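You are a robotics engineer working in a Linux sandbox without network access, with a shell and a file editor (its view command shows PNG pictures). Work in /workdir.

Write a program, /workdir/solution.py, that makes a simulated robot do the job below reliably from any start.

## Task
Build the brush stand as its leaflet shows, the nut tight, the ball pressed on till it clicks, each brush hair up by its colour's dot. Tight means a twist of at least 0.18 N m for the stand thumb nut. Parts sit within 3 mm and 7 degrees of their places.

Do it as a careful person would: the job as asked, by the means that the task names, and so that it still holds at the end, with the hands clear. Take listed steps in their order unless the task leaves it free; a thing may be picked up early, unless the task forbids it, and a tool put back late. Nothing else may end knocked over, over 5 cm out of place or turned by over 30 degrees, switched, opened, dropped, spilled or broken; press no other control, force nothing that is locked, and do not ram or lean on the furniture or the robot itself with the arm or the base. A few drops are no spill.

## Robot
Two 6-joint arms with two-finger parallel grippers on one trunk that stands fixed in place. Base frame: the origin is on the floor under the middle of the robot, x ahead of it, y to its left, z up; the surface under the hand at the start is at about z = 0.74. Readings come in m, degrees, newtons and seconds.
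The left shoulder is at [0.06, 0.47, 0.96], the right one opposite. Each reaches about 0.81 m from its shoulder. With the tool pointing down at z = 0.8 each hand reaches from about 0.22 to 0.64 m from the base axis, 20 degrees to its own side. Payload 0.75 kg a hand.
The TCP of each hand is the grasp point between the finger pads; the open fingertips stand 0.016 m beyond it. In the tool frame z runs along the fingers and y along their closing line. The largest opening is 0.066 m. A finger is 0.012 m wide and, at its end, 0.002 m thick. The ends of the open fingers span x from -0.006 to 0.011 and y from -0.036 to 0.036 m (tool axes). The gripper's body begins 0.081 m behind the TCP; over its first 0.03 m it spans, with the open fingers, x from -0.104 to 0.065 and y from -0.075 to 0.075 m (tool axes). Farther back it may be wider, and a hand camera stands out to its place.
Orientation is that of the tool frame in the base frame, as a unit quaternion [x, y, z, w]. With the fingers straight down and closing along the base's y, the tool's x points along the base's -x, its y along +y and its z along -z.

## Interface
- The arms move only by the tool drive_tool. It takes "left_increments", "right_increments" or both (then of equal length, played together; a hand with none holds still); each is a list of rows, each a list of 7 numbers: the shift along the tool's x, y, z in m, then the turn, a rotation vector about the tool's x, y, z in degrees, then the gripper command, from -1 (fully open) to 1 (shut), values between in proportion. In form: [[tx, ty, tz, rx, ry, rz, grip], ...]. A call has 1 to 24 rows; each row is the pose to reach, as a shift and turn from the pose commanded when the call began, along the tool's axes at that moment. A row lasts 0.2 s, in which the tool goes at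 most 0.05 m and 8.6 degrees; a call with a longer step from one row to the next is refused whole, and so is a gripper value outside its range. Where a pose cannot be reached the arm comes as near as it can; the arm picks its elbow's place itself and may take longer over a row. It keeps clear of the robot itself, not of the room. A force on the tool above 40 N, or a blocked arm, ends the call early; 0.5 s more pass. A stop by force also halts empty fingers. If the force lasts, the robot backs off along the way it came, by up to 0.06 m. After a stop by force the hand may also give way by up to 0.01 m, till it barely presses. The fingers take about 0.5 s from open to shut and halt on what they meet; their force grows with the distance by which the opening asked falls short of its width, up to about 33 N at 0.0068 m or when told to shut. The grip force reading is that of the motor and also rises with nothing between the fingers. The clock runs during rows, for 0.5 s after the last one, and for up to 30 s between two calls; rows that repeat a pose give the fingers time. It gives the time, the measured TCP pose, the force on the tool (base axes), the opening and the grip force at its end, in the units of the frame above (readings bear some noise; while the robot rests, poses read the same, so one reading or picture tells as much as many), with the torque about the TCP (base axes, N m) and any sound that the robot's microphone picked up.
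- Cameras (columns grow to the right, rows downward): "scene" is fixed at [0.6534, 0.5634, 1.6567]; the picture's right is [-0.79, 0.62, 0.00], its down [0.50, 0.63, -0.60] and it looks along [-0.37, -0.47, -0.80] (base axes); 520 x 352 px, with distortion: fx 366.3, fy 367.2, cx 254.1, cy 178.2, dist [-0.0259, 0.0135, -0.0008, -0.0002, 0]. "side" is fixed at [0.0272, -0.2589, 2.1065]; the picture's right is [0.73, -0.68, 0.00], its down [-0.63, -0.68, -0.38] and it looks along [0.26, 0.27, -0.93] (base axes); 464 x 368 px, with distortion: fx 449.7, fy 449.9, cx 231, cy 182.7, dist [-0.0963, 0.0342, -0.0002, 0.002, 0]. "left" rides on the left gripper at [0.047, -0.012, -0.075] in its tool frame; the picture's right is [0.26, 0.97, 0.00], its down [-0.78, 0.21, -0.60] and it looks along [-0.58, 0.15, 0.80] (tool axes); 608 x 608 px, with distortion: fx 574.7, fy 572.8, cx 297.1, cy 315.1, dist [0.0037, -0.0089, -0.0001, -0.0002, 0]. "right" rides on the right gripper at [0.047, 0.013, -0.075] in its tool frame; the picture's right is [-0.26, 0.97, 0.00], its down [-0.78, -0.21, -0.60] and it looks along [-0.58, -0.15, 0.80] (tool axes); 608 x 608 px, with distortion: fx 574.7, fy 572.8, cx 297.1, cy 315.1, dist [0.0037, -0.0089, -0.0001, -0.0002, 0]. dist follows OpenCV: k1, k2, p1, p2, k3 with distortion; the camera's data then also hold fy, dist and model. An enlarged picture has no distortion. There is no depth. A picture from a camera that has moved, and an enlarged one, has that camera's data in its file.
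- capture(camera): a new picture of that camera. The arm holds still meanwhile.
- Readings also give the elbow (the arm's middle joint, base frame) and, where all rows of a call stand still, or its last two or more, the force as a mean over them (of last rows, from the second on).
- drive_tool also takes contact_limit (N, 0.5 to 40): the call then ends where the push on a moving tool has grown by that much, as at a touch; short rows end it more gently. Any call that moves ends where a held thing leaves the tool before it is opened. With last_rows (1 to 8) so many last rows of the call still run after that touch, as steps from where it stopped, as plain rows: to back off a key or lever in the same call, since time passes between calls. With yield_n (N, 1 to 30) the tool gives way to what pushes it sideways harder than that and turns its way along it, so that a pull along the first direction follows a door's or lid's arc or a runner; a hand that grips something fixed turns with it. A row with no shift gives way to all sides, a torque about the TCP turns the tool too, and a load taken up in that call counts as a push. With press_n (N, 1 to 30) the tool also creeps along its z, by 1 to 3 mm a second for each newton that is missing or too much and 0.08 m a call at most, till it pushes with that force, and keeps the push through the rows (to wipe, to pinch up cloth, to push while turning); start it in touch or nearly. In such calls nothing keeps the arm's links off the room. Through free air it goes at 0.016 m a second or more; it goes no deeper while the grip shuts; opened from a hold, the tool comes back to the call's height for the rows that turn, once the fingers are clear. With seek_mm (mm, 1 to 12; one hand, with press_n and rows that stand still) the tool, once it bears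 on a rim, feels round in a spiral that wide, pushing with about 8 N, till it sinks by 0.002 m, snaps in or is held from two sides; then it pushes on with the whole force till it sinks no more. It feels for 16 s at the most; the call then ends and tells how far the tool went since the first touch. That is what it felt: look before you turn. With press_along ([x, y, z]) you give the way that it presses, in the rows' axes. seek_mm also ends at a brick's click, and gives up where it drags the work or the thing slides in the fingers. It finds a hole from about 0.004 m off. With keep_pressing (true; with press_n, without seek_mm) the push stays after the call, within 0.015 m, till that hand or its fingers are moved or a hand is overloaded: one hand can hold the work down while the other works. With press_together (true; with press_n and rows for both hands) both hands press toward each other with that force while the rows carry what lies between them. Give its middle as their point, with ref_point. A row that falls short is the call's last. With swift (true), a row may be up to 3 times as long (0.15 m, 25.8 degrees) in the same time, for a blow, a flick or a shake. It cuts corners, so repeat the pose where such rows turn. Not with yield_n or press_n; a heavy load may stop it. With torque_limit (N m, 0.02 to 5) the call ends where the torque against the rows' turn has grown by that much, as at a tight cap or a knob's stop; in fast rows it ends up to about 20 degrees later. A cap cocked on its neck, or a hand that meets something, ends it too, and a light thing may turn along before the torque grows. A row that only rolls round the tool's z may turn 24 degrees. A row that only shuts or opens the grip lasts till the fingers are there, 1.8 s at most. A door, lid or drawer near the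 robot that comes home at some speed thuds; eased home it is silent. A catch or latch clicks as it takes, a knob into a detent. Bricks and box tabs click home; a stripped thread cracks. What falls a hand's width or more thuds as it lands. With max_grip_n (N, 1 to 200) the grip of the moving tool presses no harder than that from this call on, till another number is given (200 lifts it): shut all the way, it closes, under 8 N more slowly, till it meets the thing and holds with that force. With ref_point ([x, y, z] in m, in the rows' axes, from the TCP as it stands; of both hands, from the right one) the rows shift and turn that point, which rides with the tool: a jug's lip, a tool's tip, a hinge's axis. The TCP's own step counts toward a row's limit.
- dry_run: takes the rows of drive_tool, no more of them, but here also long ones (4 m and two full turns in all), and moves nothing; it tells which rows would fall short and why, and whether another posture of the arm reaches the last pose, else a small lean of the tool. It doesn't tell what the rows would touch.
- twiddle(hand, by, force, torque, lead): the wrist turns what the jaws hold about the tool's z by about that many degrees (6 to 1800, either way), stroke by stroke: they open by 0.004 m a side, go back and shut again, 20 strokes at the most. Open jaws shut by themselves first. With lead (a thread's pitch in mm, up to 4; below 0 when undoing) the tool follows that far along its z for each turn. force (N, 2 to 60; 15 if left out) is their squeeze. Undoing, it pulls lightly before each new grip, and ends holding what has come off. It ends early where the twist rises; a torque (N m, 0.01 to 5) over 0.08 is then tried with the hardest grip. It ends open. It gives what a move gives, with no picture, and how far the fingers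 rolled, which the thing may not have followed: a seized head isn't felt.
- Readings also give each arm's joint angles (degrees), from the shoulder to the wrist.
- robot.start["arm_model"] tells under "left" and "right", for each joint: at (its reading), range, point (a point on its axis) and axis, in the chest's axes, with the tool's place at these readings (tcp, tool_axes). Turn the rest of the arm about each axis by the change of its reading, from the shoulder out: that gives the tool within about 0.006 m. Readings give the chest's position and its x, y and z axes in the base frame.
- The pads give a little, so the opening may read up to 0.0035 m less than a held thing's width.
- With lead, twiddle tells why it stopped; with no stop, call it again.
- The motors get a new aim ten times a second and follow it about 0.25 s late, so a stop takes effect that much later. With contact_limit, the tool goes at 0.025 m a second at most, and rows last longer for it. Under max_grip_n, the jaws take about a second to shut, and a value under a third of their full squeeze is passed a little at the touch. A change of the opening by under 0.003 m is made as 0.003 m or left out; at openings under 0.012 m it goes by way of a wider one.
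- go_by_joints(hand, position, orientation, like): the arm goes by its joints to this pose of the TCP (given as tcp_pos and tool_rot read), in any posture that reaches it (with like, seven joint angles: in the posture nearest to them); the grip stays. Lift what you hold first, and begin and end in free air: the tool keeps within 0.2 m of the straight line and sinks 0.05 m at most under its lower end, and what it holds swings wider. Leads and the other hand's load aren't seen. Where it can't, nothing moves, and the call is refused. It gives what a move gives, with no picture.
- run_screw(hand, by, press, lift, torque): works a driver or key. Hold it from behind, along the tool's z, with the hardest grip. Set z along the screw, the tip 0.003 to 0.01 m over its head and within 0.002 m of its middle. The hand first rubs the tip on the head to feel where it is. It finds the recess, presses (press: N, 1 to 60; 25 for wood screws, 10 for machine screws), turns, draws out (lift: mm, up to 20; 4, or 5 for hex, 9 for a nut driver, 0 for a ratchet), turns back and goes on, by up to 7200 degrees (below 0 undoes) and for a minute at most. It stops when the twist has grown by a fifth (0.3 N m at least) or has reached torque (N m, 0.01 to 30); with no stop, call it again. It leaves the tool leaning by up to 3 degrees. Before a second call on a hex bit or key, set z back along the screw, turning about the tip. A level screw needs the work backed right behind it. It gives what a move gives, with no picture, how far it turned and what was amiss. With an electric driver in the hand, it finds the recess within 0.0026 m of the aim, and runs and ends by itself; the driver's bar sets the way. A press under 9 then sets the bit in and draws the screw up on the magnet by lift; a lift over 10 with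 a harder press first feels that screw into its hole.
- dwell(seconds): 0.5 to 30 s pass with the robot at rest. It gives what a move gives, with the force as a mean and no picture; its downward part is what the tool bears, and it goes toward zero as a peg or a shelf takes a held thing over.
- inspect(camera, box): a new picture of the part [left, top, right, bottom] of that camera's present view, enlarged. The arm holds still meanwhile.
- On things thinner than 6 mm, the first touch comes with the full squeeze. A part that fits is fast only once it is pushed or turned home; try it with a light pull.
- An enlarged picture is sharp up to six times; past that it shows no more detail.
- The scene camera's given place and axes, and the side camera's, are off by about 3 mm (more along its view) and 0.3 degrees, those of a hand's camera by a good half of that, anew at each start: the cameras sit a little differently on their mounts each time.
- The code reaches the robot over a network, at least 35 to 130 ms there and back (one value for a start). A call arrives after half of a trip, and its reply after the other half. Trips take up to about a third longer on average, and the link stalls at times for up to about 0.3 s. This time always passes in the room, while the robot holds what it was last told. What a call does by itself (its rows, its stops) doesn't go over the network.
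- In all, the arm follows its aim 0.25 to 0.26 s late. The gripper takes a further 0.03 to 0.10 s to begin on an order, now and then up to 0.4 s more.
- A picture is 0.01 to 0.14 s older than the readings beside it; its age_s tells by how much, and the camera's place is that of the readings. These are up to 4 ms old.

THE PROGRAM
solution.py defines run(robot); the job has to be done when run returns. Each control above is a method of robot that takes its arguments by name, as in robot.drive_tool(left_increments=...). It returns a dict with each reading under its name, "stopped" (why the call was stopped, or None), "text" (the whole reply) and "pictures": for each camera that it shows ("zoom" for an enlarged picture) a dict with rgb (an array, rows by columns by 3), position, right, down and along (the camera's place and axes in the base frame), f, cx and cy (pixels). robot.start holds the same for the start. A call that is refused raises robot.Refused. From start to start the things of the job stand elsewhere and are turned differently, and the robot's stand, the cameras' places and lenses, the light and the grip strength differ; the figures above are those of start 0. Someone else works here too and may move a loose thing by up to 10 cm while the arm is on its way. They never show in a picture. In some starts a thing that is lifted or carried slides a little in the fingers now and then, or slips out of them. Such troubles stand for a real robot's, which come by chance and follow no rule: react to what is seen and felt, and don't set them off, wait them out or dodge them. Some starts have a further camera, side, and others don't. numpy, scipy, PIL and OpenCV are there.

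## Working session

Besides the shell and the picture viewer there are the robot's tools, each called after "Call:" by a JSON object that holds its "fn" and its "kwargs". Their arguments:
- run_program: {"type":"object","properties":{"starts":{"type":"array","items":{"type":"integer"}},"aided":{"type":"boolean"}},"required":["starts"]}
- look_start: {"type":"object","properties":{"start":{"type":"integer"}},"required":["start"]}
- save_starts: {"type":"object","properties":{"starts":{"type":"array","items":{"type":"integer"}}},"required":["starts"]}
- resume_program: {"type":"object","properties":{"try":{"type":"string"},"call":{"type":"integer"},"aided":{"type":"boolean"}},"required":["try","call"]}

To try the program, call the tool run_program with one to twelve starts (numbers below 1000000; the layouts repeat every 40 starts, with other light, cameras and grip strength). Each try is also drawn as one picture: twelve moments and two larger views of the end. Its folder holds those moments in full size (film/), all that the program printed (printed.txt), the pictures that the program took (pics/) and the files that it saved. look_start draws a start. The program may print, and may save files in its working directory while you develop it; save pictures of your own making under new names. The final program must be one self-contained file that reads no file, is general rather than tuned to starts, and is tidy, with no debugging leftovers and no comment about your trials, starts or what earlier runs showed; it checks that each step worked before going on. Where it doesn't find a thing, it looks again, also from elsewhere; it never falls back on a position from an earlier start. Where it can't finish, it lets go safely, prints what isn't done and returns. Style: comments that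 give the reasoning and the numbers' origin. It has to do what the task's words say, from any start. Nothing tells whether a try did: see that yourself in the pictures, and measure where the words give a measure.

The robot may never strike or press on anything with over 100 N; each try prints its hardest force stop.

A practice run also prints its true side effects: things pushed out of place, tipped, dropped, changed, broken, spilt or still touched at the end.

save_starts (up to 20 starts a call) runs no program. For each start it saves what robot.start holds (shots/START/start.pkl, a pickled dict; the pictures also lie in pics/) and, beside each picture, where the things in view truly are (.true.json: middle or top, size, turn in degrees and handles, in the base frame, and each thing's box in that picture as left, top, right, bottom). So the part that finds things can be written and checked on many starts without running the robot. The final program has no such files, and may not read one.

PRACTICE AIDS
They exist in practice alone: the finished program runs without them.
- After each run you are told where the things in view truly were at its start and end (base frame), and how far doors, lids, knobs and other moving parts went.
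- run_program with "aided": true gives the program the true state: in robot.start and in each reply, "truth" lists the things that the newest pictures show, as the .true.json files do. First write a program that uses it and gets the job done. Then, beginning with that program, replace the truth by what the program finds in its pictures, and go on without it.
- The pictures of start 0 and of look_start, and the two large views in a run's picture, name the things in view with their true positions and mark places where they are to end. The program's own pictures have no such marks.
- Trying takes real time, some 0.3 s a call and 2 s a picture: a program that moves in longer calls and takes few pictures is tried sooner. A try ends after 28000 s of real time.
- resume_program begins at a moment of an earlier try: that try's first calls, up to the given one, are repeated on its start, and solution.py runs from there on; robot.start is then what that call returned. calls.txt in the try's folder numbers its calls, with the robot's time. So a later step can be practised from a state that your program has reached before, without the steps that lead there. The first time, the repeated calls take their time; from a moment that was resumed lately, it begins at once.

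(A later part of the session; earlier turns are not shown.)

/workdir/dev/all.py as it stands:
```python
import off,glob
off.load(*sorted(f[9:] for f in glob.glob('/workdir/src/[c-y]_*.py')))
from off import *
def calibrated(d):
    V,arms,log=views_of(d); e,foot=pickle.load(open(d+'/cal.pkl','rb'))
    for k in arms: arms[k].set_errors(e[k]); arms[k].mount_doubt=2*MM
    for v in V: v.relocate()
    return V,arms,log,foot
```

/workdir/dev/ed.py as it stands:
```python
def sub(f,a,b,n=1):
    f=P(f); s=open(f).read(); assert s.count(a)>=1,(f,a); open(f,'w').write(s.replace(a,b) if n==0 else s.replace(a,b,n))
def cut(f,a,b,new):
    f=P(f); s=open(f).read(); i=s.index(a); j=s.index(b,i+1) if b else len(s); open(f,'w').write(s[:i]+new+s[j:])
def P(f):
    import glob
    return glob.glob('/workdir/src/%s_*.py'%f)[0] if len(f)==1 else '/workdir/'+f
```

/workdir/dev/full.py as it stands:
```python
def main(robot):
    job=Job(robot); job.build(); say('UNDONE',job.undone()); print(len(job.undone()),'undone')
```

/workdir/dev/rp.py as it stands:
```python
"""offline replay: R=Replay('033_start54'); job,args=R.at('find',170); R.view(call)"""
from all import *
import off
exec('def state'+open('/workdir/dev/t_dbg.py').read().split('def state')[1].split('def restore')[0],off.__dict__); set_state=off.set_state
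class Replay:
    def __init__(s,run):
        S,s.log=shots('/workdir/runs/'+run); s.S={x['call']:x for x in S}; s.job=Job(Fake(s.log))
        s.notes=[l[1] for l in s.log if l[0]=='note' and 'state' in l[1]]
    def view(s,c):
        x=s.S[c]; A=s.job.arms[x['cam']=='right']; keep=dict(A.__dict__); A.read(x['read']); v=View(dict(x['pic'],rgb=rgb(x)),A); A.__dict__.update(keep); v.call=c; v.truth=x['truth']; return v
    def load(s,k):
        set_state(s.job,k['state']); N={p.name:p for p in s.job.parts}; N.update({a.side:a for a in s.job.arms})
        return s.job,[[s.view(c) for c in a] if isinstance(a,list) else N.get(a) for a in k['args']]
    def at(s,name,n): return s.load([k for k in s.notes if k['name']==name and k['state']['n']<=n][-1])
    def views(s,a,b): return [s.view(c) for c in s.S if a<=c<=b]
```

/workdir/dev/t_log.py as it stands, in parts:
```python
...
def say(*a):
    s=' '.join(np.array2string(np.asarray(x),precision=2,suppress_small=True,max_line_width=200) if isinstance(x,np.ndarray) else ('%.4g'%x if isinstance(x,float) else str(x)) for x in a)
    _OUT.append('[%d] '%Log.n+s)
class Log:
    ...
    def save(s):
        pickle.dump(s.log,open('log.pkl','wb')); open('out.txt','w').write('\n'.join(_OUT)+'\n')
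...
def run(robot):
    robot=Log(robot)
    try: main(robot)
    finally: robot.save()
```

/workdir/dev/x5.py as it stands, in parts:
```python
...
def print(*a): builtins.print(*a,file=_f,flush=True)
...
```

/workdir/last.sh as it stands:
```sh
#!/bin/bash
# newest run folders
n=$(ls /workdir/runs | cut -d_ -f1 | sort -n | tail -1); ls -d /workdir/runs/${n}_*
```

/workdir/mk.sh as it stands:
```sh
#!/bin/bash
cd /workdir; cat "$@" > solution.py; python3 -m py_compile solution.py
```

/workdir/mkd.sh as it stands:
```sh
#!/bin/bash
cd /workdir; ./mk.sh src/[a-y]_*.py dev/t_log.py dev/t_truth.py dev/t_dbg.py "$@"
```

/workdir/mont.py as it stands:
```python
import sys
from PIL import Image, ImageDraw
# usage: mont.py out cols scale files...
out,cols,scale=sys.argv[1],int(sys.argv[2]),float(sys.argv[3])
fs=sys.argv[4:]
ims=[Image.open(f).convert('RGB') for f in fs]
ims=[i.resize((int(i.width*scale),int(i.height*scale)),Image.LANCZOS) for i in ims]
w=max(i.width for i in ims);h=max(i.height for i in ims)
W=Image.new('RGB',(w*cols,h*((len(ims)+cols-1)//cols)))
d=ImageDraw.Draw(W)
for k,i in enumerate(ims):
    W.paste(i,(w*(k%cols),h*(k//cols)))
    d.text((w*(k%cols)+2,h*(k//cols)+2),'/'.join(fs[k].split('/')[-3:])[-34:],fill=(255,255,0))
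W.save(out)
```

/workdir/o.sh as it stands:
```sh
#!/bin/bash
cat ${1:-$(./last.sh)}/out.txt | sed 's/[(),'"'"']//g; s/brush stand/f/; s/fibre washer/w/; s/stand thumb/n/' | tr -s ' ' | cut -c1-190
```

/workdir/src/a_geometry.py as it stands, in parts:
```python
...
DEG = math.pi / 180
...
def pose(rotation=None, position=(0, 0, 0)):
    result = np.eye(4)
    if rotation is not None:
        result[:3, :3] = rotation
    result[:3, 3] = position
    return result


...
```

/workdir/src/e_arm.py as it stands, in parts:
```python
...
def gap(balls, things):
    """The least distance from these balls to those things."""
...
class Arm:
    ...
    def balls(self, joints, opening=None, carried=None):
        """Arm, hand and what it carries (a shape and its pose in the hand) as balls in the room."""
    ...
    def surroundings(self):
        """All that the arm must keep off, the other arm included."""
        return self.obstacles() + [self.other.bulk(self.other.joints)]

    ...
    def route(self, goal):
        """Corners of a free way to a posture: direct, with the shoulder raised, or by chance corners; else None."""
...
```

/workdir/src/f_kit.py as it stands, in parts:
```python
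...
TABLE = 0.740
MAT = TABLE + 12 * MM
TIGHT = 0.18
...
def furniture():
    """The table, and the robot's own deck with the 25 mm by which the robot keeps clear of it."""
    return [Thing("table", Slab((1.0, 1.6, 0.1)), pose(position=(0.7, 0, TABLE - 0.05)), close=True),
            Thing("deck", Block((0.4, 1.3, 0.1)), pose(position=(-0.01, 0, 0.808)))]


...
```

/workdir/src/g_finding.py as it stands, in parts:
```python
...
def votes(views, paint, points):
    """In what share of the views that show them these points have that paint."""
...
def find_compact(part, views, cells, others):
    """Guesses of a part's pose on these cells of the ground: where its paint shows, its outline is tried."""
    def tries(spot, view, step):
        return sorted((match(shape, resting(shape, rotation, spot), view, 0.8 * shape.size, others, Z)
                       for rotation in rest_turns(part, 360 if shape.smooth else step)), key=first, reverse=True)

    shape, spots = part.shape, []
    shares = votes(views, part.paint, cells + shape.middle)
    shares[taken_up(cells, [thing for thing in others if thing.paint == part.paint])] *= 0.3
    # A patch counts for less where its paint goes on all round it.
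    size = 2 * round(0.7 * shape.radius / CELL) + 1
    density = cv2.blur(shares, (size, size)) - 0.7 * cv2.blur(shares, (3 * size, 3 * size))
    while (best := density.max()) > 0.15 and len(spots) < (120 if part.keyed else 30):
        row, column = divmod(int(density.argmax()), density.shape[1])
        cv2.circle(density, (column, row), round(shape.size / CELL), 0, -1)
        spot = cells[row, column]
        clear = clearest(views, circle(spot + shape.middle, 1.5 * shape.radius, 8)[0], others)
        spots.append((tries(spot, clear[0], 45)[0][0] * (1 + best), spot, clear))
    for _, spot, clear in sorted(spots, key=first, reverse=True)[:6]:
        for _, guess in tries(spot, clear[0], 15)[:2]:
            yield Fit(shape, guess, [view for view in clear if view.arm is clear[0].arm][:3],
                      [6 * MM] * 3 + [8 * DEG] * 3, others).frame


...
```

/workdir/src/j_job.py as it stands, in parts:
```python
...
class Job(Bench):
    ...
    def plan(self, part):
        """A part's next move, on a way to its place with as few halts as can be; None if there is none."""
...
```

View /tmp/m1.png

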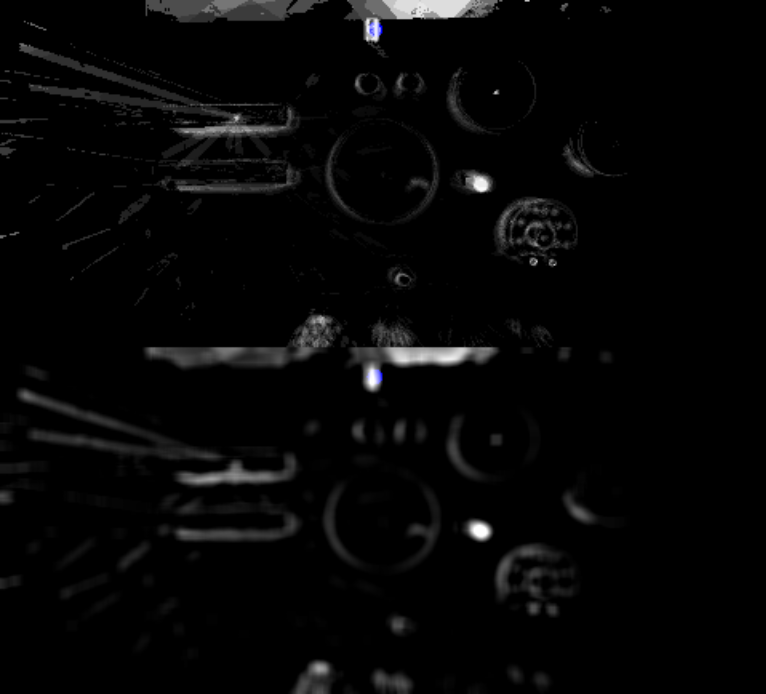

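```bash
cd /workdir && ./py - <<'E'
from ed import *
sub('g',"[0][0] * (1 + best), spot, clear))","[0][0] * (best + (1 if part.keyed else 0.2)), spot, clear))")
sub('g',"shares = votes(views, part.paint, cells + shape.middle)","shares = votes(views, part.paint, cells + shape.middle) * (cells[..., 0] > TABLE_EDGE)")
sub('g',"    while (best := density.max())","    # The discs and the dish are coloured like the table and the leaflet, so for them paint tells less.\n    while (best := density.max())")
sub('f',"MAT = TABLE","TABLE_EDGE = 0.21\nMAT = TABLE")
sub('f',"pose(position=(0.7, 0, TABLE - 0.05))","pose(position=(TABLE_EDGE + 0.5, 0, TABLE - 0.05))")
E
time (./py dev/f4.py 041_start8{1,2,3,4,5,6} > /tmp/a.txt 2>&1 &  ./py dev/f4.py 041_start8{7,8,9} 041_start9{3,4}; wait; cat /tmp/a.txt) | cut -c10-
```

```text
87 dr 1.31/0.00 sh 1.38/0.90 so 0.80/0.24 lo 1.13/0.50 gu 1.42/0.00 wa 1.58/0.00 th 1.57/0.12
88 dr 1.28/0.00 sh 1.44/0.37 so 1.01/0.51 lo 1.43/0.53 gu 1.42/0.41 wa 1.54/0.00 th 1.37/0.00
89 dr 1.30/0.00 sh 0.38/0.75 !![-243   96  -12] so 1.07/0.12 lo 1.36/0.63 gu 1.31/0.13 wa 1.50/0.00 th 1.41/0.10
93 dr 1.36/0.00 sh 1.43/0.66 so 0.63/0.21 lo 1.29/0.83 gu 1.34/0.02 wa 1.51/0.00 th 1.53/0.00 ba 1.20/0.50
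94 dr 1.36/0.00 sh 1.16/0.41 so 0.68/0.29 lo 1.50/0.46 gu 1.37/0.00 wa 1.52/0.35 th 1.39/0.48 ba 1.20/0.27
81 dr 1.40/0.00 sh 1.17/0.61 so 1.15/0.37 lo 1.54/0.42 gu 1.33/0.42 wa 1.57/0.63 th 1.53/0.00 ba 1.32/0.40
82 dr 1.40/0.06 sh 1.04/0.72 so 0.98/0.46 lo 1.00/0.66 gu 1.34/0.00 wa 1.52/0.00 th 1.40/0.05 ba 1.04/0.32
83 dr 1.31/0.00 sh 1.41/0.87 so 0.82/0.15 lo 1.28/0.50 gu 1.37/0.08 wa 1.55/0.00 th 1.43/0.08
84 dr 1.30/0.00 sh 1.09/0.48 so 0.92/0.39 lo 1.47/0.56 gu 1.35/0.00 wa 1.55/0.00 th 1.55/0.07 ba 1.03/0.43
85 dr 1.43/0.00 sh 1.43/0.62 so 1.08/0.25 lo 1.53/0.58 gu 1.35/0.05 wa 1.58/0.00 th 1.48/0.04 ba 0.94/0.43
86 dr 1.37/0.00 sh 1.40/0.64 so 0.87/0.29 lo 1.46/0.58 gu 1.31/0.41 wa 1.57/0.28 th 1.51/0.00 ba 1.15/0.70
real	2m25.495s
user	4m18.309s
sys	0m0.850s
```

```bash
cd /workdir && ./mkd.sh dev/full.py && cp -r src src_bak_1300 && cat dev/t_truth.py | head -20; df -h /workdir | tail -1
```

```text
def true_frame(part, t, off):
    """rough frame from a truth entry"""
    R=about_z(t['yaw']*DEG)
    if t['tilt']>60 and 'sleeve' in part.name: R=about_y(math.pi/2)
    return pose(R,np.array(t['centre'])+off)@pose(position=-part.shape.middle)
def true_fixtures(foot):
    def blk(n,s,p,close=False): return Thing(n,Block(s),foot@pose(position=p),close)
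    return [Thing('table',Block((1,1.6,.1)),pose(position=(.7,0,TABLE-.05)),True),blk('mat',(.32,.8,.024),(-.035,0,-.012),True),
      blk('rest',(.032,.007,.008),(-.14,.045,.004)),blk('rack',(.03,.21,.035),(0,-.256,.0175)),blk('rack',(.03,.21,.035),(-.088,-.256,.0175)),
      Thing('leaflet',Block((.02,.5,.4)),foot@pose(about_y(35*DEG),(.17,0,-.012))@pose(position=(.01,0,.2)))]
/dev/vda        252G  4.5G   77G   6% /
```

Call:
{"fn": "run_program", "kwargs": {"starts": [94,85,111,92], "aided": true}}

```text
start 94: the program crashed; ended at 164 s after 89 calls; force stops 0; side effects: none; picture: runs/043_start94/film.png
truly, at the start (base frame, m): brush stand foot middle [0.565, 0.055, 0.825], turned -89.0 degrees; drip dish middle [0.456, 0.227, 0.76], turned -89.0 degrees; short sleeve middle [0.531, -0.058, 0.759], turned 27.0 degrees; socket disc middle [0.492, 0.46, 0.762], turned -134.0 degrees; long sleeve middle [0.639, 0.161, 0.769], turned -134.0 degrees; guide disc middle [0.627, 0.305, 0.761], turned 38.0 degrees; fibre washer middle [0.424, 0.097, 0.761], turned -89.0 degrees; red-handled brush middle [0.572, -0.172, 0.847], turned -89.0 degrees; orange-handled brush middle [0.483, -0.232, 0.847], turned -89.0 degrees; yellow-handled brush middle [0.572, -0.284, 0.847], turned -89.0 degrees; green-handled brush middle [0.48, -0.12, 0.847], turned -89.0 degrees; blue-handled brush middle [0.484, -0.284, 0.847], turned -89.0 degrees; purple-handled brush middle [0.571, -0.118, 0.847], turned -89.0 degrees; black-handled brush middle [0.482, -0.176, 0.847], turned -89.0 degrees; white-handled brush middle [0.571, -0.228, 0.847], turned -89.0 degrees; stand thumb nut middle [0.425, 0.032, 0.759], turned -89.0 degrees
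truly, at the end (base frame, m): brush stand foot middle [0.565, 0.055, 0.825], turned -89.0 degrees; drip dish middle [0.456, 0.227, 0.76], turned -89.0 degrees; short sleeve middle [0.531, -0.058, 0.759], turned 27.0 degrees; socket disc middle [0.492, 0.46, 0.762], turned -134.0 degrees; long sleeve middle [0.639, 0.161, 0.769], turned -134.0 degrees; guide disc middle [0.627, 0.305, 0.761], turned 38.0 degrees; fibre washer middle [0.424, 0.097, 0.761], turned -89.0 degrees; red-handled brush middle [0.572, -0.172, 0.847], turned -89.0 degrees; orange-handled brush middle [0.483, -0.232, 0.847], turned -89.0 degrees; yellow-handled brush middle [0.572, -0.284, 0.847], turned -89.0 degrees; green-handled brush middle [0.48, -0.12, 0.847], turned -89.0 degrees; blue-handled brush middle [0.484, -0.284, 0.847], turned -89.0 degrees; purple-handled brush middle [0.571, -0.118, 0.847], turned -89.0 degrees; black-handled brush middle [0.482, -0.176, 0.847], turned -89.0 degrees; white-handled brush middle [0.571, -0.228, 0.847], turned -89.0 degrees; stand thumb nut middle [0.425, 0.032, 0.759], turned -89.0 degrees
Traceback (most recent call last):
  File "solution.py", line 2528, in run
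    try: main(robot)
         ~~~~^^^^^^^
  File "solution.py", line 2628, in main
    job=Job(robot); job.build(); say('UNDONE',job.undone()); print(len(job.undone()),'undone')
                    ~~~~~~~~~^^
  File "solution.py", line 2475, in build
    if not all(self.persist(self.fit, part) for part in self.stack[:-1]):
           ~~~^^^^^^^^^^^^^^^^^^^^^^^^^^^^^^^^^^^^^^^^^^^^^^^^^^^^^^^^^^
  File "solution.py", line 2475, in <genexpr>
    if not all(self.persist(self.fit, part) for part in self.stack[:-1]):
               ~~~~~~~~~~~~^^^^^^^^^^^^^^^^
  File "solution.py", line 2462, in persist
    step(*arguments)
    ~~~~^^^^^^^^^^^^
  File "solution.py", line 2589, in new
    try: r=old(s,*a,**k)
           ~~~^^^^^^^^^^
  File "solution.py", line 2303, in fit
    self.carry(*move)
    ~~~~~~~~~~^^^^^^^
  File "solution.py", line 2248, in carry
    self.pick(start)
    ~~~~~~~~~^^^^^^^
  File "solution.py", line 2589, in new
    try: r=old(s,*a,**k)
           ~~~^^^^^^^^^^
  File "solution.py", line 2146, in pick
    self.approach(start)
    ~~~~~~~~~~~~~^^^^^^^
  File "solution.py", line 2589, in new
    try: r=old(s,*a,**k)
           ~~~^^^^^^^^^^
  File "solution.py", line 2134, in approach
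    self.measure(part, views, 8 * MM)
    ~~~~~~~~~~~~^^^^^^^^^^^^^^^^^^^^^
  File "solution.py", line 2589, in new
    try: r=old(s,*a,**k)
           ~~~^^^^^^^^^^
  File "solution.py", line 1959, in measure
    fit = max((Fit(part.shape, part.frame, views, doubt, others, axes, reach=10, slips=slips)
  File "solution.py", line 1959, in <genexpr>
    fit = max((Fit(part.shape, part.frame, views, doubt, others, axes, reach=10, slips=slips)
               ~~~^^^^^^^^^^^^^^^^^^^^^^^^^^^^^^^^^^^^^^^^^^^^^^^^^^^^^^^^^^^^^^^^^^^^^^^^^^^
TypeError: _f() takes from 5 to 6 positional arguments but 7 were given

start 85: the program crashed; ended at 228 s after 102 calls; force stops 0; side effects: none; picture: runs/043_start85/film.png
truly, at the start (base frame, m): brush stand foot middle [0.516, 0.065, 0.825], turned -89.0 degrees; drip dish middle [0.407, 0.238, 0.76], turned -89.0 degrees; short sleeve middle [0.623, -0.146, 0.759], turned 137.0 degrees; socket disc middle [0.338, 0.368, 0.763], turned 11.0 degrees; long sleeve middle [0.636, 0.217, 0.769], turned 34.0 degrees; guide disc middle [0.569, 0.391, 0.761], turned 82.0 degrees; fibre washer middle [0.375, 0.108, 0.761], turned -89.0 degrees; red-handled brush middle [0.522, -0.164, 0.847], turned -89.0 degrees; orange-handled brush middle [0.433, -0.222, 0.847], turned -89.0 degrees; yellow-handled brush middle [0.522, -0.274, 0.847], turned -89.0 degrees; green-handled brush middle [0.431, -0.109, 0.847], turned -89.0 degrees; blue-handled brush middle [0.434, -0.273, 0.847], turned -89.0 degrees; purple-handled brush middle [0.521, -0.108, 0.847], turned -89.0 degrees; black-handled brush middle [0.432, -0.165, 0.847], turned -89.0 degrees; white-handled brush middle [0.521, -0.218, 0.847], turned -89.0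 degrees; stand thumb nut middle [0.376, 0.043, 0.759], turned -89.0 degrees
truly, at the end (base frame, m): brush stand foot middle [0.516, 0.065, 0.825], turned -89.0 degrees; drip dish middle [0.407, 0.238, 0.76], turned -89.0 degrees; short sleeve middle [0.623, -0.146, 0.759], turned 137.0 degrees; socket disc middle [0.338, 0.368, 0.763], turned 11.0 degrees; long sleeve middle [0.636, 0.217, 0.769], turned 34.0 degrees; guide disc middle [0.569, 0.391, 0.761], turned 82.0 degrees; fibre washer middle [0.375, 0.108, 0.761], turned -89.0 degrees; red-handled brush middle [0.522, -0.164, 0.847], turned -89.0 degrees; orange-handled brush middle [0.433, -0.222, 0.847], turned -89.0 degrees; yellow-handled brush middle [0.522, -0.274, 0.847], turned -89.0 degrees; green-handled brush middle [0.431, -0.109, 0.847], turned -89.0 degrees; blue-handled brush middle [0.434, -0.273, 0.847], turned -89.0 degrees; purple-handled brush middle [0.521, -0.108, 0.847], turned -89.0 degrees; black-handled brush middle [0.432, -0.165, 0.847], turned -89.0 degrees; white-handled brush middle [0.521, -0.218, 0.847], turned -89.0 degrees; stand thumb nut middle [0.376, 0.043, 0.759], turned -89.0 degrees
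Traceback (most recent call last):
  File "solution.py", line 2528, in run
    try: main(robot)
         ~~~~^^^^^^^
  File "solution.py", line 2628, in main
    job=Job(robot); job.build(); say('UNDONE',job.undone()); print(len(job.undone()),'undone')
                    ~~~~~~~~~^^
  File "solution.py", line 2475, in build
    if not all(self.persist(self.fit, part) for part in self.stack[:-1]):
           ~~~^^^^^^^^^^^^^^^^^^^^^^^^^^^^^^^^^^^^^^^^^^^^^^^^^^^^^^^^^^
  File "solution.py", line 2475, in <genexpr>
    if not all(self.persist(self.fit, part) for part in self.stack[:-1]):
               ~~~~~~~~~~~~^^^^^^^^^^^^^^^^
  File "solution.py", line 2462, in persist
    step(*arguments)
    ~~~~^^^^^^^^^^^^
  File "solution.py", line 2589, in new
    try: r=old(s,*a,**k)
           ~~~^^^^^^^^^^
  File "solution.py", line 2303, in fit
    self.carry(*move)
    ~~~~~~~~~~^^^^^^^
  File "solution.py", line 2248, in carry
    self.pick(start)
    ~~~~~~~~~^^^^^^^
  File "solution.py", line 2589, in new
    try: r=old(s,*a,**k)
           ~~~^^^^^^^^^^
  File "solution.py", line 2146, in pick
    self.approach(start)
    ~~~~~~~~~~~~~^^^^^^^
  File "solution.py", line 2589, in new
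    try: r=old(s,*a,**k)
           ~~~^^^^^^^^^^
  File "solution.py", line 2134, in approach
    self.measure(part, views, 8 * MM)
    ~~~~~~~~~~~~^^^^^^^^^^^^^^^^^^^^^
  File "solution.py", line 2589, in new
    try: r=old(s,*a,**k)
           ~~~^^^^^^^^^^
  File "solution.py", line 1959, in measure
    fit = max((Fit(part.shape, part.frame, views, doubt, others, axes, reach=10, slips=slips)
  File "solution.py", line 1959, in <genexpr>
    fit = max((Fit(part.shape, part.frame, views, doubt, others, axes, reach=10, slips=slips)
               ~~~^^^^^^^^^^^^^^^^^^^^^^^^^^^^^^^^^^^^^^^^^^^^^^^^^^^^^^^^^^^^^^^^^^^^^^^^^^^
TypeError: _f() takes from 5 to 6 positional arguments but 7 were given

start 111: the program crashed; ended at 177 s after 87 calls; force stops 0; side effects: none; picture: runs/043_start111/film.png
truly, at the start (base frame, m): brush stand foot middle [0.511, 0.144, 0.825], turned -91.0 degrees; drip dish middle [0.411, 0.322, 0.76], turned -91.0 degrees; short sleeve middle [0.313, 0.25, 0.752], turned -31.0 degrees; socket disc middle [0.452, 0.534, 0.763], turned -35.0 degrees; long sleeve middle [0.673, 0.068, 0.751], turned 86.0 degrees; guide disc middle [0.587, 0.377, 0.761], turned 2.0 degrees; fibre washer middle [0.373, 0.193, 0.761], turned -91.0 degrees; red-handled brush middle [0.508, -0.084, 0.847], turned -91.0 degrees; orange-handled brush middle [0.416, -0.139, 0.847], turned -91.0 degrees; yellow-handled brush middle [0.503, -0.195, 0.847], turned -91.0 degrees; green-handled brush middle [0.419, -0.026, 0.847], turned -91.0 degrees; blue-handled brush middle [0.415, -0.19, 0.847], turned -91.0 degrees; purple-handled brush middle [0.509, -0.029, 0.847], turned -91.0 degrees; black-handled brush middle [0.418, -0.082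, 0.847], turned -91.0 degrees; white-handled brush middle [0.504, -0.139, 0.847], turned -91.0 degrees; stand thumb nut middle [0.39, 0.11, 0.759], turned 0.0 degrees
truly, at the end (base frame, m): brush stand foot middle [0.511, 0.144, 0.825], turned -91.0 degrees; drip dish middle [0.411, 0.322, 0.76], turned -91.0 degrees; short sleeve middle [0.313, 0.25, 0.752], turned -31.0 degrees; socket disc middle [0.452, 0.534, 0.763], turned -35.0 degrees; long sleeve middle [0.673, 0.068, 0.751], turned 86.0 degrees; guide disc middle [0.587, 0.377, 0.761], turned 2.0 degrees; fibre washer middle [0.373, 0.193, 0.761], turned -91.0 degrees; red-handled brush middle [0.508, -0.084, 0.847], turned -91.0 degrees; orange-handled brush middle [0.416, -0.139, 0.847], turned -91.0 degrees; yellow-handled brush middle [0.503, -0.195, 0.847], turned -91.0 degrees; green-handled brush middle [0.419, -0.026, 0.847], turned -91.0 degrees; blue-handled brush middle [0.415, -0.19, 0.847], turned -91.0 degrees; purple-handled brush middle [0.509, -0.029, 0.847], turned -91.0 degrees; black-handled brush middle [0.418, -0.082, 0.847], turned -91.0 degrees; white-handled brush middle [0.504, -0.139, 0.847], turned -91.0 degrees; stand thumb nut middle [0.39, 0.11, 0.759], turned 0.0 degrees
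Traceback (most recent call last):
  File "solution.py", line 2528, in run
    try: main(robot)
         ~~~~^^^^^^^
  File "solution.py", line 2628, in main
    job=Job(robot); job.build(); say('UNDONE',job.undone()); print(len(job.undone()),'undone')
                    ~~~~~~~~~^^
  File "solution.py", line 2474, in build
    self.persist(self.bring_forward, part, tries=2)
    ~~~~~~~~~~~~^^^^^^^^^^^^^^^^^^^^^^^^^^^^^^^^^^^
  File "solution.py", line 2462, in persist
    step(*arguments)
    ~~~~^^^^^^^^^^^^
  File "solution.py", line 2291, in bring_forward
    self.carry(*move)
    ~~~~~~~~~~^^^^^^^
  File "solution.py", line 2248, in carry
    self.pick(start)
    ~~~~~~~~~^^^^^^^
  File "solution.py", line 2589, in new
    try: r=old(s,*a,**k)
           ~~~^^^^^^^^^^
  File "solution.py", line 2146, in pick
    self.approach(start)
    ~~~~~~~~~~~~~^^^^^^^
  File "solution.py", line 2589, in new
    try: r=old(s,*a,**k)
           ~~~^^^^^^^^^^
  File "solution.py", line 2134, in approach
    self.measure(part, views, 8 * MM)
    ~~~~~~~~~~~~^^^^^^^^^^^^^^^^^^^^^
  File "solution.py", line 2589, in new
    try: r=old(s,*a,**k)
           ~~~^^^^^^^^^^
  File "solution.py", line 1959, in measure
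    fit = max((Fit(part.shape, part.frame, views, doubt, others, axes, reach=10, slips=slips)
  File "solution.py", line 1959, in <genexpr>
    fit = max((Fit(part.shape, part.frame, views, doubt, others, axes, reach=10, slips=slips)
               ~~~^^^^^^^^^^^^^^^^^^^^^^^^^^^^^^^^^^^^^^^^^^^^^^^^^^^^^^^^^^^^^^^^^^^^^^^^^^^
TypeError: _f() takes from 5 to 6 positional arguments but 7 were given

start 92: the program crashed; ended at 173 s after 89 calls; force stops 0; side effects: none; picture: runs/043_start92/film.png
truly, at the start (base frame, m): brush stand foot middle [0.465, 0.06, 0.825], turned -90.0 degrees; drip dish middle [0.36, 0.235, 0.76], turned -90.0 degrees; short sleeve middle [0.608, -0.01, 0.747], turned -21.0 degrees; socket disc middle [0.318, 0.412, 0.763], turned 88.0 degrees; long sleeve middle [0.591, 0.029, 0.769], turned -91.0 degrees; guide disc middle [0.517, 0.357, 0.761], turned -179.0 degrees; fibre washer middle [0.325, 0.105, 0.761], turned -90.0 degrees; red-handled brush middle [0.467, -0.168, 0.847], turned -90.0 degrees; orange-handled brush middle [0.377, -0.225, 0.847], turned -90.0 degrees; yellow-handled brush middle [0.465, -0.279, 0.847], turned -90.0 degrees; green-handled brush middle [0.377, -0.113, 0.847], turned -90.0 degrees; blue-handled brush middle [0.377, -0.277, 0.847], turned -90.0 degrees; purple-handled brush middle [0.467, -0.113, 0.847], turned -90.0 degrees; black-handled brush middle [0.377, -0.169, 0.847], turned -90.0 degrees; white-handled brush middle [0.465, -0.223, 0.847], turned -90.0 degrees; stand thumb nut middle [0.325, 0.04, 0.759], turned -90.0 degrees
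truly, at the end (base frame, m): brush stand foot middle [0.465, 0.06, 0.825], turned -90.0 degrees; drip dish middle [0.36, 0.235, 0.76], turned -90.0 degrees; short sleeve middle [0.608, -0.01, 0.747], turned -21.0 degrees; socket disc middle [0.318, 0.412, 0.763], turned 88.0 degrees; long sleeve middle [0.591, 0.029, 0.769], turned -91.0 degrees; guide disc middle [0.517, 0.357, 0.761], turned -179.0 degrees; fibre washer middle [0.325, 0.105, 0.761], turned -90.0 degrees; red-handled brush middle [0.467, -0.168, 0.847], turned -90.0 degrees; orange-handled brush middle [0.377, -0.225, 0.847], turned -90.0 degrees; yellow-handled brush middle [0.465, -0.279, 0.847], turned -90.0 degrees; green-handled brush middle [0.377, -0.113, 0.847], turned -90.0 degrees; blue-handled brush middle [0.377, -0.277, 0.847], turned -90.0 degrees; purple-handled brush middle [0.467, -0.113, 0.847], turned -90.0 degrees; black-handled brush middle [0.377, -0.169, 0.847], turned -90.0 degrees; white-handled brush middle [0.465, -0.223, 0.847], turned -90.0 degrees; stand thumb nut middle [0.325, 0.04, 0.759], turned -90.0 degrees
Traceback (most recent call last):
  File "solution.py", line 2528, in run
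    try: main(robot)
         ~~~~^^^^^^^
  File "solution.py", line 2628, in main
    job=Job(robot); job.build(); say('UNDONE',job.undone()); print(len(job.undone()),'undone')
                    ~~~~~~~~~^^
  File "solution.py", line 2475, in build
    if not all(self.persist(self.fit, part) for part in self.stack[:-1]):
           ~~~^^^^^^^^^^^^^^^^^^^^^^^^^^^^^^^^^^^^^^^^^^^^^^^^^^^^^^^^^^
  File "solution.py", line 2475, in <genexpr>
    if not all(self.persist(self.fit, part) for part in self.stack[:-1]):
               ~~~~~~~~~~~~^^^^^^^^^^^^^^^^
  File "solution.py", line 2462, in persist
    step(*arguments)
    ~~~~^^^^^^^^^^^^
  File "solution.py", line 2589, in new
    try: r=old(s,*a,**k)
           ~~~^^^^^^^^^^
  File "solution.py", line 2303, in fit
    self.carry(*move)
    ~~~~~~~~~~^^^^^^^
  File "solution.py", line 2248, in carry
    self.pick(start)
    ~~~~~~~~~^^^^^^^
  File "solution.py", line 2589, in new
    try: r=old(s,*a,**k)
           ~~~^^^^^^^^^^
  File "solution.py", line 2146, in pick
    self.approach(start)
    ~~~~~~~~~~~~~^^^^^^^
  File "solution.py", line 2589, in new
    try: r=old(s,*a,**k)
           ~~~^^^^^^^^^^
  File "solution.py", line 2134, in approach
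    self.measure(part, views, 8 * MM)
    ~~~~~~~~~~~~^^^^^^^^^^^^^^^^^^^^^
  File "solution.py", line 2589, in new
    try: r=old(s,*a,**k)
           ~~~^^^^^^^^^^
  File "solution.py", line 1959, in measure
    fit = max((Fit(part.shape, part.frame, views, doubt, others, axes, reach=10, slips=slips)
  File "solution.py", line 1959, in <genexpr>
    fit = max((Fit(part.shape, part.frame, views, doubt, others, axes, reach=10, slips=slips)
               ~~~^^^^^^^^^^^^^^^^^^^^^^^^^^^^^^^^^^^^^^^^^^^^^^^^^^^^^^^^^^^^^^^^^^^^^^^^^^^
TypeError: _f() takes from 5 to 6 positional arguments but 7 were given
```

```bash
cd /workdir && ./py - <<'E'
from ed import *
sub('i','doubt, others, axes, reach=10','doubt, others, axes=axes, reach=10')
sub('dev/t_log.py','''    finally: robot.save()''','''    except Exception:
        import traceback; say('EXCEPTION',traceback.format_exc()[-900:]); print('EXCEPTION')
    finally: robot.save()''')
E
./mkd.sh dev/full.py; for s in 85 111; do ./o.sh runs/043_start$s | cut -c1-130; done
```

```text
[77] FIND cpu 36 missing [] []
[77] survey [514.7 68.17]
[77] PLAN long sleeve left slant 25 strain 0.0 0.0 crowd 0.0 0.0 cpu 0
[77] PLAN guide disc left slant 25 strain 0.2 0.0 crowd 0.0 0.1 cpu 0
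[77] PLAN washer left slant 26 strain 0.2 0.0 crowd 0.0 1.5 cpu 4
[77] PLAN thumb nut left slant 26 strain 0.2 0.0 crowd 0.0 0.0 cpu 0
[77] NO PLAN ball cpu 14
[87] confirm ball True 0.37 lean 121 at [167 -152 0] cpu 2
[87] NO PLAN ball cpu 12
[97] confirm drip dish True 0.73 err [-0.4 -0.6 0.1] lean 0 yaw 1.5/T01 cpu 3
[97] PLAN drip dish left slant 50 strain 0.4 0.3 crowd 0.0 0.0 cpu 0
[77] FIND cpu 37 missing [] []
[77] survey [513.61 145.57]
[77] PLAN LAST RESORT long sleeve left askew 0.16 strain 4.7 crowd 3.0 cpu 15
[84] confirm long sleeve True 0.62 err [0.2 0.4 0.4] lean 90/T90 cpu 2
[84] PLAN LAST RESORT long sleeve left askew 0.07 strain 4.0 crowd 3.5 cpu 11
[84] PLAN long sleeve left slant 25 strain 0.3 0.0 crowd 0.0 0.0 cpu 0
```

Call:
{"fn": "run_program", "kwargs": {"starts": [94], "aided": true}}

```text
start 94: the program ran to its end; ended at 4932 s after 2902 calls; force stops 0; side effects: none; picture: runs/044_start94/film.png
truly, at the start (base frame, m): brush stand foot middle [0.565, 0.055, 0.825], turned -89.0 degrees; drip dish middle [0.456, 0.227, 0.76], turned -89.0 degrees; short sleeve middle [0.531, -0.058, 0.759], turned 27.0 degrees; socket disc middle [0.492, 0.46, 0.762], turned -134.0 degrees; long sleeve middle [0.639, 0.161, 0.769], turned -134.0 degrees; guide disc middle [0.627, 0.305, 0.761], turned 38.0 degrees; fibre washer middle [0.424, 0.097, 0.761], turned -89.0 degrees; red-handled brush middle [0.572, -0.172, 0.847], turned -89.0 degrees; orange-handled brush middle [0.483, -0.232, 0.847], turned -89.0 degrees; yellow-handled brush middle [0.572, -0.284, 0.847], turned -89.0 degrees; green-handled brush middle [0.48, -0.12, 0.847], turned -89.0 degrees; blue-handled brush middle [0.484, -0.284, 0.847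], turned -89.0 degrees; purple-handled brush middle [0.571, -0.118, 0.847], turned -89.0 degrees; black-handled brush middle [0.482, -0.176, 0.847], turned -89.0 degrees; white-handled brush middle [0.571, -0.228, 0.847], turned -89.0 degrees; stand thumb nut middle [0.425, 0.032, 0.759], turned -89.0 degrees
truly, at the end (base frame, m): brush stand foot middle [0.564, 0.055, 0.825], turned -89.0 degrees; drip dish middle [0.565, 0.055, 0.774], turned -180.0 degrees; short sleeve middle [0.565, 0.054, 0.789], turned 46.0 degrees; socket disc middle [0.565, 0.055, 0.807], turned 89.0 degrees; long sleeve middle [0.565, 0.054, 0.835], turned -144.0 degrees; guide disc middle [0.564, 0.055, 0.861], turned -90.0 degrees; fibre washer middle [0.564, 0.054, 0.871], turned -155.0 degrees; red-handled brush middle [0.601, 0.04, 0.893], turned -56.0 degrees; orange-handled brush middle [0.484, -0.233, 0.847], turned -40.0 degrees; yellow-handled brush middle [0.572, -0.284, 0.847], turned -89.0 degrees; green-handled brush middle [0.475, -0.121, 0.847], turned -89.0 degrees; blue-handled brush middle [0.525, 0.07, 0.893], turned -67.0 degrees; purple-handled brush middle [0.549, 0.09, 0.893], turned -31.0 degrees; black-handled brush middle [0.58, 0.092, 0.893], turned -30.0 degrees; white-handled brush middle [0.571, -0.228, 0.847], turned -89.0 degrees; stand thumb nut middle [0.564, 0.055, 0.88], turned 143.0 degrees
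Gave up: no free way for the right arm.
Gave up: the stand is not to be seen.
Gave up: the stand is not to be seen.
Gave up: the stand is not to be seen.
Gave up: the stand is not to be seen.
Gave up: the stand is not to be seen.
Gave up: the stand is not to be seen.
Gave up: the stand is not to be seen.
Gave up: the stand is not to be seen.
Gave up: the stand is not to be seen.
Gave up: the stand is not to be seen.
Gave up: the stand is not to be seen.
Gave up: the stand is not to be seen.
Gave up: the stand is not to be seen.
Gave up: the stand is not to be seen.
Gave up: the stand is not to be seen.
Gave up: the stand is not to be seen.
Gave up: the stand is not to be seen.
Gave up: the stand is not to be seen.
Gave up: the stand is not to be seen.
4 undone
```

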